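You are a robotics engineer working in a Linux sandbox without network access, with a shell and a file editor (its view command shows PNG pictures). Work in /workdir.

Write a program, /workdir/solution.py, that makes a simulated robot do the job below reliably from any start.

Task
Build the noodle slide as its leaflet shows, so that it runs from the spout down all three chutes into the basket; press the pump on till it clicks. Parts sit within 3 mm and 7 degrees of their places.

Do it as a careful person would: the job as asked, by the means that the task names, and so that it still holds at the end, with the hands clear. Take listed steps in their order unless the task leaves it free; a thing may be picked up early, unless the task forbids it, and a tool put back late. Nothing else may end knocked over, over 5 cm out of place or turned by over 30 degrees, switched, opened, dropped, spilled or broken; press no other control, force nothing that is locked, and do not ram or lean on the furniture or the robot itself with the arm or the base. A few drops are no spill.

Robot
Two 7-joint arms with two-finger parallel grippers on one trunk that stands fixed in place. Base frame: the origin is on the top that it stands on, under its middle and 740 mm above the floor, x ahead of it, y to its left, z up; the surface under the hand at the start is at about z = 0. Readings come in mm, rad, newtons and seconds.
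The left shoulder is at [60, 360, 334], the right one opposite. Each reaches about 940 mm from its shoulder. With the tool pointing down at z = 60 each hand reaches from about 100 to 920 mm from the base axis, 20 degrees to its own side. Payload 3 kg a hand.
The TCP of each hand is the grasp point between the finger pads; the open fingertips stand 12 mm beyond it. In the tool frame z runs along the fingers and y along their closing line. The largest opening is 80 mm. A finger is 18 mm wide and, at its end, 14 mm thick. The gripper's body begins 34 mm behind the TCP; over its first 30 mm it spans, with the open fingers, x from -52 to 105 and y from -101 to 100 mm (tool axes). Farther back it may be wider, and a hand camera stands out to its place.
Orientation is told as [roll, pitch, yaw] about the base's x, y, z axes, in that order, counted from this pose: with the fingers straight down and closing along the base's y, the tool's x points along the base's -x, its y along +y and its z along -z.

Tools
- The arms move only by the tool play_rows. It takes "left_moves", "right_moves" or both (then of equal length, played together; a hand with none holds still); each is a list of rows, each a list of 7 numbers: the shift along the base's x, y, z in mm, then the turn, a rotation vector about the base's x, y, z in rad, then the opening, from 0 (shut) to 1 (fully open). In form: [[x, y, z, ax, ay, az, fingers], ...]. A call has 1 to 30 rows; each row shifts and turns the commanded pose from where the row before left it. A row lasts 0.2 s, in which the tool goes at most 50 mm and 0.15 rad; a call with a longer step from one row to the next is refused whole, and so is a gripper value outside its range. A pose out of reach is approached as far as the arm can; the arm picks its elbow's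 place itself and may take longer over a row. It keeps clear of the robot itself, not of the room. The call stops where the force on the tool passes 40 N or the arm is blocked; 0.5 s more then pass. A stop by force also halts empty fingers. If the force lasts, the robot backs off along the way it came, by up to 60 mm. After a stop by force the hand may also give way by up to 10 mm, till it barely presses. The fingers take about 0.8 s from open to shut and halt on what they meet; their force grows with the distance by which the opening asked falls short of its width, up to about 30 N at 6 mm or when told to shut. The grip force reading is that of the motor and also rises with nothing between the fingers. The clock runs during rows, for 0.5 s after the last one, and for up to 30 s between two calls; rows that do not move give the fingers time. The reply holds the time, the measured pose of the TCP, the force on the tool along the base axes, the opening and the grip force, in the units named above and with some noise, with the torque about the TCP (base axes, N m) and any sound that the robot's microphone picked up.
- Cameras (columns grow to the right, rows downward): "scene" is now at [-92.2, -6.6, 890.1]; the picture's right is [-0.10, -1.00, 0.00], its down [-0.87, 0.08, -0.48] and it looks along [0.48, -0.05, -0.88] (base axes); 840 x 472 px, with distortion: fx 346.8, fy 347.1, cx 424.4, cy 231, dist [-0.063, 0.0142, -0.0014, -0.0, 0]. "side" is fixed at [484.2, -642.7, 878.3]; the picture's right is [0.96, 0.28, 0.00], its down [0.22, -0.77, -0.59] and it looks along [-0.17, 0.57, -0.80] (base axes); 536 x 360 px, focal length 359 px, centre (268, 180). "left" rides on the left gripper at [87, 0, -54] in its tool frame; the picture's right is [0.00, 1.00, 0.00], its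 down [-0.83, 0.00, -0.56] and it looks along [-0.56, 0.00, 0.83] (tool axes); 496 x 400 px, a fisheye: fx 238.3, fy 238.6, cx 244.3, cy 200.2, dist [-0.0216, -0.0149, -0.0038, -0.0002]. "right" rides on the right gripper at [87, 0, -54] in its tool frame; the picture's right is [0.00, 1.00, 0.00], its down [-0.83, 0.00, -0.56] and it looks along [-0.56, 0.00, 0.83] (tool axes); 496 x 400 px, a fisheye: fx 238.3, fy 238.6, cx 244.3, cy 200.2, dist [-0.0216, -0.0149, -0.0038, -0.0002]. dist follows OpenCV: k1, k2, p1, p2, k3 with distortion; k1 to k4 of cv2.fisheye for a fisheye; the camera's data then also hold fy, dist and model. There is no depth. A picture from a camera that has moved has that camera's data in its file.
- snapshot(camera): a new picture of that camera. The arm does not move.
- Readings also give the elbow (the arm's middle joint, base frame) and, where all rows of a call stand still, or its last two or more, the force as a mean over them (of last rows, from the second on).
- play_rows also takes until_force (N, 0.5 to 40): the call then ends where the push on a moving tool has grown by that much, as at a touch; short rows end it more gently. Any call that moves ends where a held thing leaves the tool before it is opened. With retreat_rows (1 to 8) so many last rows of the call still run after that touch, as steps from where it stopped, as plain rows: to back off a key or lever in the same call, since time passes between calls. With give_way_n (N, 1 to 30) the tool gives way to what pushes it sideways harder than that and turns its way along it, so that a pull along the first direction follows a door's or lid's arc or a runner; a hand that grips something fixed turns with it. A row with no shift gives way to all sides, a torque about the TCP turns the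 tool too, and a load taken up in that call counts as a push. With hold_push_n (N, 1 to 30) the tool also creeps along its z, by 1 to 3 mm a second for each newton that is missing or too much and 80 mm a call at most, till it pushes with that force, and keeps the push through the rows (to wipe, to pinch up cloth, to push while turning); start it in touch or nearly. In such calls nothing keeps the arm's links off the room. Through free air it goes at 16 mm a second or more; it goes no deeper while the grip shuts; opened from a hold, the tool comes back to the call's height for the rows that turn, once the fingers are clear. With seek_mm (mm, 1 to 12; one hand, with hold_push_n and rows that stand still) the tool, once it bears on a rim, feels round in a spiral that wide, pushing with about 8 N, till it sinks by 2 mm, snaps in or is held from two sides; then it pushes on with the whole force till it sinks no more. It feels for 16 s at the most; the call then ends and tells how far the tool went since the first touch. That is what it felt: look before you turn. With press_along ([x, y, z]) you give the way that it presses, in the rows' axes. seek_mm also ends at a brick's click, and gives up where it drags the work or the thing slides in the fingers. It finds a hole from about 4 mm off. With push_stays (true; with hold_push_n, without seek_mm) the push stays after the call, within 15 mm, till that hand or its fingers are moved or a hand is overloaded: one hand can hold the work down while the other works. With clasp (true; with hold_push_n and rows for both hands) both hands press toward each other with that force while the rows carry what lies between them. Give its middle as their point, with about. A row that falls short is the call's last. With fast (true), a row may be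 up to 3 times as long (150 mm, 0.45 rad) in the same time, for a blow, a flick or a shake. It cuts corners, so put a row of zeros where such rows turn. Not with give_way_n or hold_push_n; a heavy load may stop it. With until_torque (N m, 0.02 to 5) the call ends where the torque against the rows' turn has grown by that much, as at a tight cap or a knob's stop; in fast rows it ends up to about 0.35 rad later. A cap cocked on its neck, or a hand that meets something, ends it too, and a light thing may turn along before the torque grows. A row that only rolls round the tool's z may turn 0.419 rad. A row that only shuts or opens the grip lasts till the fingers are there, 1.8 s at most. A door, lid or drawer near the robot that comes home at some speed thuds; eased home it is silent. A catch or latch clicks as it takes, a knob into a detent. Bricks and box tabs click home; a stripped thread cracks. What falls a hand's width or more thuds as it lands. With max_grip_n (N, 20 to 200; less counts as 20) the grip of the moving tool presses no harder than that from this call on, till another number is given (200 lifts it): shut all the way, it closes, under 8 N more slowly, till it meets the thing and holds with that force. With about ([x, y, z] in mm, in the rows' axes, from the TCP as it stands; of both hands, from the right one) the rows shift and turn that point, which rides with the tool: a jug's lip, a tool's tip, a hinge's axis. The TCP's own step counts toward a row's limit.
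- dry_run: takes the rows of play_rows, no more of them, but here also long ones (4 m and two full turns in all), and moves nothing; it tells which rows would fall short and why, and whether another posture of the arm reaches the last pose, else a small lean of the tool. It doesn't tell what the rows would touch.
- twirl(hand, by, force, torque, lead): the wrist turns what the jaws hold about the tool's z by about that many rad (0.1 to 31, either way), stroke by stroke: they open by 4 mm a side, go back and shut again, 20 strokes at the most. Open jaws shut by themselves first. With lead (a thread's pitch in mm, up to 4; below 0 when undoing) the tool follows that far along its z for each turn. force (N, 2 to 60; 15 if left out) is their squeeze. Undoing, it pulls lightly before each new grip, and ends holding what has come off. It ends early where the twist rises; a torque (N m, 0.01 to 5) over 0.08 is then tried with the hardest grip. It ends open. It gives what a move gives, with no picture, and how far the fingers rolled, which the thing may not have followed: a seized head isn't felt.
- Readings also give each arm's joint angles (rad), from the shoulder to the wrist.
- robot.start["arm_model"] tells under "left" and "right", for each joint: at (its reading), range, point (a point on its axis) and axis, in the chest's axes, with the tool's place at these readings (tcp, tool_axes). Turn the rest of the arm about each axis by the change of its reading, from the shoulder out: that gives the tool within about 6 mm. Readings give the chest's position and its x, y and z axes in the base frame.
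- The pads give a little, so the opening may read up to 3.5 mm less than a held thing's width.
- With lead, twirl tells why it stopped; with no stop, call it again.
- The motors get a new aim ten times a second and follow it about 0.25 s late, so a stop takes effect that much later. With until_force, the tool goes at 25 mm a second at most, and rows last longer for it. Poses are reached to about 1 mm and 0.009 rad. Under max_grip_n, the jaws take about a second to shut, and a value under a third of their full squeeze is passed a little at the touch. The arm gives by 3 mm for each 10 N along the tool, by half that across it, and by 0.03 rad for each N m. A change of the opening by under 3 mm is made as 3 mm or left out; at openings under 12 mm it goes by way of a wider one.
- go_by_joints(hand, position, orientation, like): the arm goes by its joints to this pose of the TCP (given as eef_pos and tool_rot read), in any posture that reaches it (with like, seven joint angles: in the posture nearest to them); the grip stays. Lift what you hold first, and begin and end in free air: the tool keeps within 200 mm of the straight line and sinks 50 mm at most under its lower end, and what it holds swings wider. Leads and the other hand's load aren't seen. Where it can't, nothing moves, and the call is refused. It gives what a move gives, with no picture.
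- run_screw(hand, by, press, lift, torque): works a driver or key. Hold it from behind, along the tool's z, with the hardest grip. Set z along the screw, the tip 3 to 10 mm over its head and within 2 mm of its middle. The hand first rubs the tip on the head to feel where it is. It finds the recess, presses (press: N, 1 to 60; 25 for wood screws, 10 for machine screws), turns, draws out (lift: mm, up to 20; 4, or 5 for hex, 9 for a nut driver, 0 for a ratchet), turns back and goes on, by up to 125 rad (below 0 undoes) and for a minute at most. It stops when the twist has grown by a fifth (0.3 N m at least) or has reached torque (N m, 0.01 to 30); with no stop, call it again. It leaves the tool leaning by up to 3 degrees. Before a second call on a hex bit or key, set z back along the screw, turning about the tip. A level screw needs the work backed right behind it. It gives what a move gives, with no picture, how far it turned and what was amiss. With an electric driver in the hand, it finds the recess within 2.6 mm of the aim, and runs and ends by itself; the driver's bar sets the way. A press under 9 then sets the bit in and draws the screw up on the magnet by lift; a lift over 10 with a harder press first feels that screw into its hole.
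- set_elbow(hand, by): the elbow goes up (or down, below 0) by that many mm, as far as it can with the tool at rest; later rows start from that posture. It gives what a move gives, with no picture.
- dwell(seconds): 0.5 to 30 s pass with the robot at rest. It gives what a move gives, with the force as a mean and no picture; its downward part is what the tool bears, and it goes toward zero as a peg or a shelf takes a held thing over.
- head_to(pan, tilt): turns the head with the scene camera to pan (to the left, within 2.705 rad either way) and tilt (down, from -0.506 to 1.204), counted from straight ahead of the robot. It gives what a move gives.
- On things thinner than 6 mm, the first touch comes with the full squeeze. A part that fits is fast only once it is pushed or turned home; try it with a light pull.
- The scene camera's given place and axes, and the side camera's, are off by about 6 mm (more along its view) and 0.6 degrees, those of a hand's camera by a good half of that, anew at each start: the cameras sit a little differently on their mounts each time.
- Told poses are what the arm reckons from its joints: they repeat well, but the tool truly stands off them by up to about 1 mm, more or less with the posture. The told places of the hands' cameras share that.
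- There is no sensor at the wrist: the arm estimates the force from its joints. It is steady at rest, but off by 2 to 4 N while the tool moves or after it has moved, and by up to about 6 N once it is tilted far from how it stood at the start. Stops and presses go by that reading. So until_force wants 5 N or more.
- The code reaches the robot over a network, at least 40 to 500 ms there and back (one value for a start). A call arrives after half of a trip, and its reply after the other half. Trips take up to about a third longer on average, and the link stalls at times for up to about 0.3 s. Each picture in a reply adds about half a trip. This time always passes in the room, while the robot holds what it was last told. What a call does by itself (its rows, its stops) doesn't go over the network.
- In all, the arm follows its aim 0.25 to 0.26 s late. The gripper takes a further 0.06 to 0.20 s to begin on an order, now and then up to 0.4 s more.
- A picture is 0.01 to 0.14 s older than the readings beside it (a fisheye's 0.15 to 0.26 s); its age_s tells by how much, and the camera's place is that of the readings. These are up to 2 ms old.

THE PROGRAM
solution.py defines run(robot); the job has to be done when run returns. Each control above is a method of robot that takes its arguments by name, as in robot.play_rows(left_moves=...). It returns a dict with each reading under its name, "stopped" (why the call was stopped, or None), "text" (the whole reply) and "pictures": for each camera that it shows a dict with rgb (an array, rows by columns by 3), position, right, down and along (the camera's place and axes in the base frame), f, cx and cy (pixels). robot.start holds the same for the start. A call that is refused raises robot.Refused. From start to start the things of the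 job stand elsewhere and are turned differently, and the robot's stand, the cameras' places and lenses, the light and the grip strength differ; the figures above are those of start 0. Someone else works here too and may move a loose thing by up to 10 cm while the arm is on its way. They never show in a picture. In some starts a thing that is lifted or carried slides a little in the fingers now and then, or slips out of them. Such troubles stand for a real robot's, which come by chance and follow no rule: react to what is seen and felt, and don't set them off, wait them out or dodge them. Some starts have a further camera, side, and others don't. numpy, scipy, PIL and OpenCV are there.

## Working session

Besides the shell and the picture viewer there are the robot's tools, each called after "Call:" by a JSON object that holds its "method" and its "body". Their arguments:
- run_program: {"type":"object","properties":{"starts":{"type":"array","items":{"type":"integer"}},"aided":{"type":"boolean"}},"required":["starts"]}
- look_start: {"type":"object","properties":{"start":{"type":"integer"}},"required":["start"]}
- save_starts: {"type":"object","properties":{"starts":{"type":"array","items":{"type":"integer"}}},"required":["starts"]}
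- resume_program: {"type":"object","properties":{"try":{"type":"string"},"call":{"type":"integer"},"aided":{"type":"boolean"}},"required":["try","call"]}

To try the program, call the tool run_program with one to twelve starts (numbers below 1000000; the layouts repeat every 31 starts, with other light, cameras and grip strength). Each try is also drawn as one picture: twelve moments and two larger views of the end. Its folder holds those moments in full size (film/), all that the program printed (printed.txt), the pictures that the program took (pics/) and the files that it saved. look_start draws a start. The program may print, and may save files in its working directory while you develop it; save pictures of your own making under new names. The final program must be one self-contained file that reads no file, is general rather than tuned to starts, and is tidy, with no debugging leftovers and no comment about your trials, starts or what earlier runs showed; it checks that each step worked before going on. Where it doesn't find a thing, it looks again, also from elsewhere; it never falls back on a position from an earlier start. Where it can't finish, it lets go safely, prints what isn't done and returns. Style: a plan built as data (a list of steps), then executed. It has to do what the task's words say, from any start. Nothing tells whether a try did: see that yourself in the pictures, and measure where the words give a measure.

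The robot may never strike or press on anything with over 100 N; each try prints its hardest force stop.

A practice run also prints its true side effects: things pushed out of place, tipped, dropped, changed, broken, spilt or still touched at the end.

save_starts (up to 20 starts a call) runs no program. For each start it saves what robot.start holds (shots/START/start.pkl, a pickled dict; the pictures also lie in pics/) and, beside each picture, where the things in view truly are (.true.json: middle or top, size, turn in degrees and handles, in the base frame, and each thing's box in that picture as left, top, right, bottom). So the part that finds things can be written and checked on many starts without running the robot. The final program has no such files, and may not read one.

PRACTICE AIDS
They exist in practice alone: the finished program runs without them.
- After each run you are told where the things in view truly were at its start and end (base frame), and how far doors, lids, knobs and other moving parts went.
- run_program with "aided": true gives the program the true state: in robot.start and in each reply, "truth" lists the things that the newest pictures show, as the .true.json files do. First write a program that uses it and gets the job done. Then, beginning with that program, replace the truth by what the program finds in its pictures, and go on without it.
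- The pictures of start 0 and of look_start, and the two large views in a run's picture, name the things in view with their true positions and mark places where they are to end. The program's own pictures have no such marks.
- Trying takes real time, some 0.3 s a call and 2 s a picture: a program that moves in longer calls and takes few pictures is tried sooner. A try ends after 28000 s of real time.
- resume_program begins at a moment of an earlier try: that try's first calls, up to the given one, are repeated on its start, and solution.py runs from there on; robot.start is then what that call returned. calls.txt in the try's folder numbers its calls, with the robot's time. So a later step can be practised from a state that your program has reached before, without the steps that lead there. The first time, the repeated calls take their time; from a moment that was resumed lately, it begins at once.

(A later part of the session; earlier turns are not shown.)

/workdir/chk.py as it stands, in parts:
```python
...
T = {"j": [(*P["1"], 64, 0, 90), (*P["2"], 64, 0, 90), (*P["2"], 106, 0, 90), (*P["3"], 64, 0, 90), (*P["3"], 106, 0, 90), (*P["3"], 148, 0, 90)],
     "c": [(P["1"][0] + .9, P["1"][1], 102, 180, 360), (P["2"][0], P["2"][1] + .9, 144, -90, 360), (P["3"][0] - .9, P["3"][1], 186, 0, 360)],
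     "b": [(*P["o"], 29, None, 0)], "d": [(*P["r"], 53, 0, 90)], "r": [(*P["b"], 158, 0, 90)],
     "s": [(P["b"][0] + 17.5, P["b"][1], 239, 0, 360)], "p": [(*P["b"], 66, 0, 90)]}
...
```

```bash
cd /workdir && cat > tmp/chk56.py <<'EOF'
import numpy as np
src = open("chk.py").read().split("for line in")[0]
exec(src)
D = {
270: ((343,-7), "d 350 23 53;b 280 68 29;c 273 -46 102;j 273 -45 64;j 361 -96 64;c 362 -96 144;j 362 -96 106;j 413 -8 64;j 413 -8 106;j 413 -8 148;c 413 -8 186;r 411 102 158;s 411 84 239;p 411 102 66"),
271: ((343,194), "d 351 224 53;b 283 271 29;c 272 156 102;j 273 158 64;j 359 104 64;c 360 104 144;j 359 104 106;j 413 190 64;c 413 192 186;j 413 191 106;j 413 191 148;r 415 301 158;p 415 301 66;s 414 283 239"),
272: ((345,200), "d 354 230 53;b 285 278 29;c 274 164 102;j 274 165 64;j 415 196 64;j 360 110 64;c 362 110 144;j 361 110 106;j 415 196 148;c 416 197 186;j 415 196 106;r 418 306 158;p 418 306 66;s 418 288 239"),
273: ((321,135), "p 230 226 66;r 230 226 158;d 293 149 53;j 343 59 64;b 233 91 29;c 343 59 102;c 413 134 144;j 338 203 148;j 338 203 64;j 338 203 106;c 338 203 186;j 413 133 64;j 413 133 106;s 247 223 239"),
274: ((291,150), "d 300 180 53;b 231 227 29;j 221 113 64;j 308 60 106;c 221 112 102;j 308 60 64;c 308 60 144;c 361 147 186;j 361 146 148;j 361 146 64;j 361 147 106;r 363 257 158;p 363 257 66;s 363 239 239"),
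275: ((349,105), "d 358 134 53;b 288 181 29;j 279 68 64;c 279 68 102;j 365 14 106;j 365 14 64;c 365 14 144;j 419 101 148;c 420 102 186;j 419 101 64;j 419 101 106;r 421 211 158;p 421 211 66;s 421 193 239"),
}
for n, ((bx, by), s) in D.items():
    rows = [(r.split()[0], *map(float, r.split()[1:])) for r in s.split(";")]
    best = None
    for a in np.radians(np.arange(-180, 180, .1)):
        errs, used = [], set()
        for k, x, y, z in rows:
            p = np.array([np.cos(a)*(x-bx)+np.sin(a)*(y-by), -np.sin(a)*(x-bx)+np.cos(a)*(y-by), z])
            d = [np.linalg.norm(p - t[:3]) for t in T[k]]
            i = int(np.argmin(d)); errs.append((d[i], k)); used.add((k, i))
        c = sum(e*e for e, _ in errs)
        if best is None or c < best[0]: best = (c, np.degrees(a), max(errs), len(used))
    print(n, "basin yaw (fitted) %.1f" % best[1], "places", best[3], "worst mm %.1f %s" % best[2])
EOF
python tmp/chk56.py; grep -c -E "slipped out|held thing left" runs/055_*/printed.txt runs/056_*/printed.txt; python -m py_compile solution.py && md5sum solution.py; grep -n -E "open\(|pickle|truth|imwrite|np\.load|np\.save" solution.py
```

```text
270 basin yaw (fitted) -89.2 places 14 worst mm 1.1 j
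271 basin yaw (fitted) -90.9 places 14 worst mm 0.8 c
272 basin yaw (fitted) -91.5 places 14 worst mm 1.2 c
273 basin yaw (fitted) -12.2 places 14 worst mm 0.9 c
274 basin yaw (fitted) -90.9 places 14 worst mm 1.0 j
275 basin yaw (fitted) -91.1 places 14 worst mm 1.3 b
runs/055_start261/printed.txt:1
runs/055_start262/printed.txt:3
runs/055_start264/printed.txt:3
runs/055_start265/printed.txt:0
runs/055_start266/printed.txt:1
runs/055_start267/printed.txt:0
runs/055_start268/printed.txt:2
runs/055_start269/printed.txt:0
runs/056_start270/printed.txt:1
runs/056_start271/printed.txt:0
runs/056_start272/printed.txt:1
runs/056_start273/printed.txt:1
runs/056_start274/printed.txt:0
runs/056_start275/printed.txt:0
dd7ccc3f6ba2dff221b7cafc878986b4  solution.py
```

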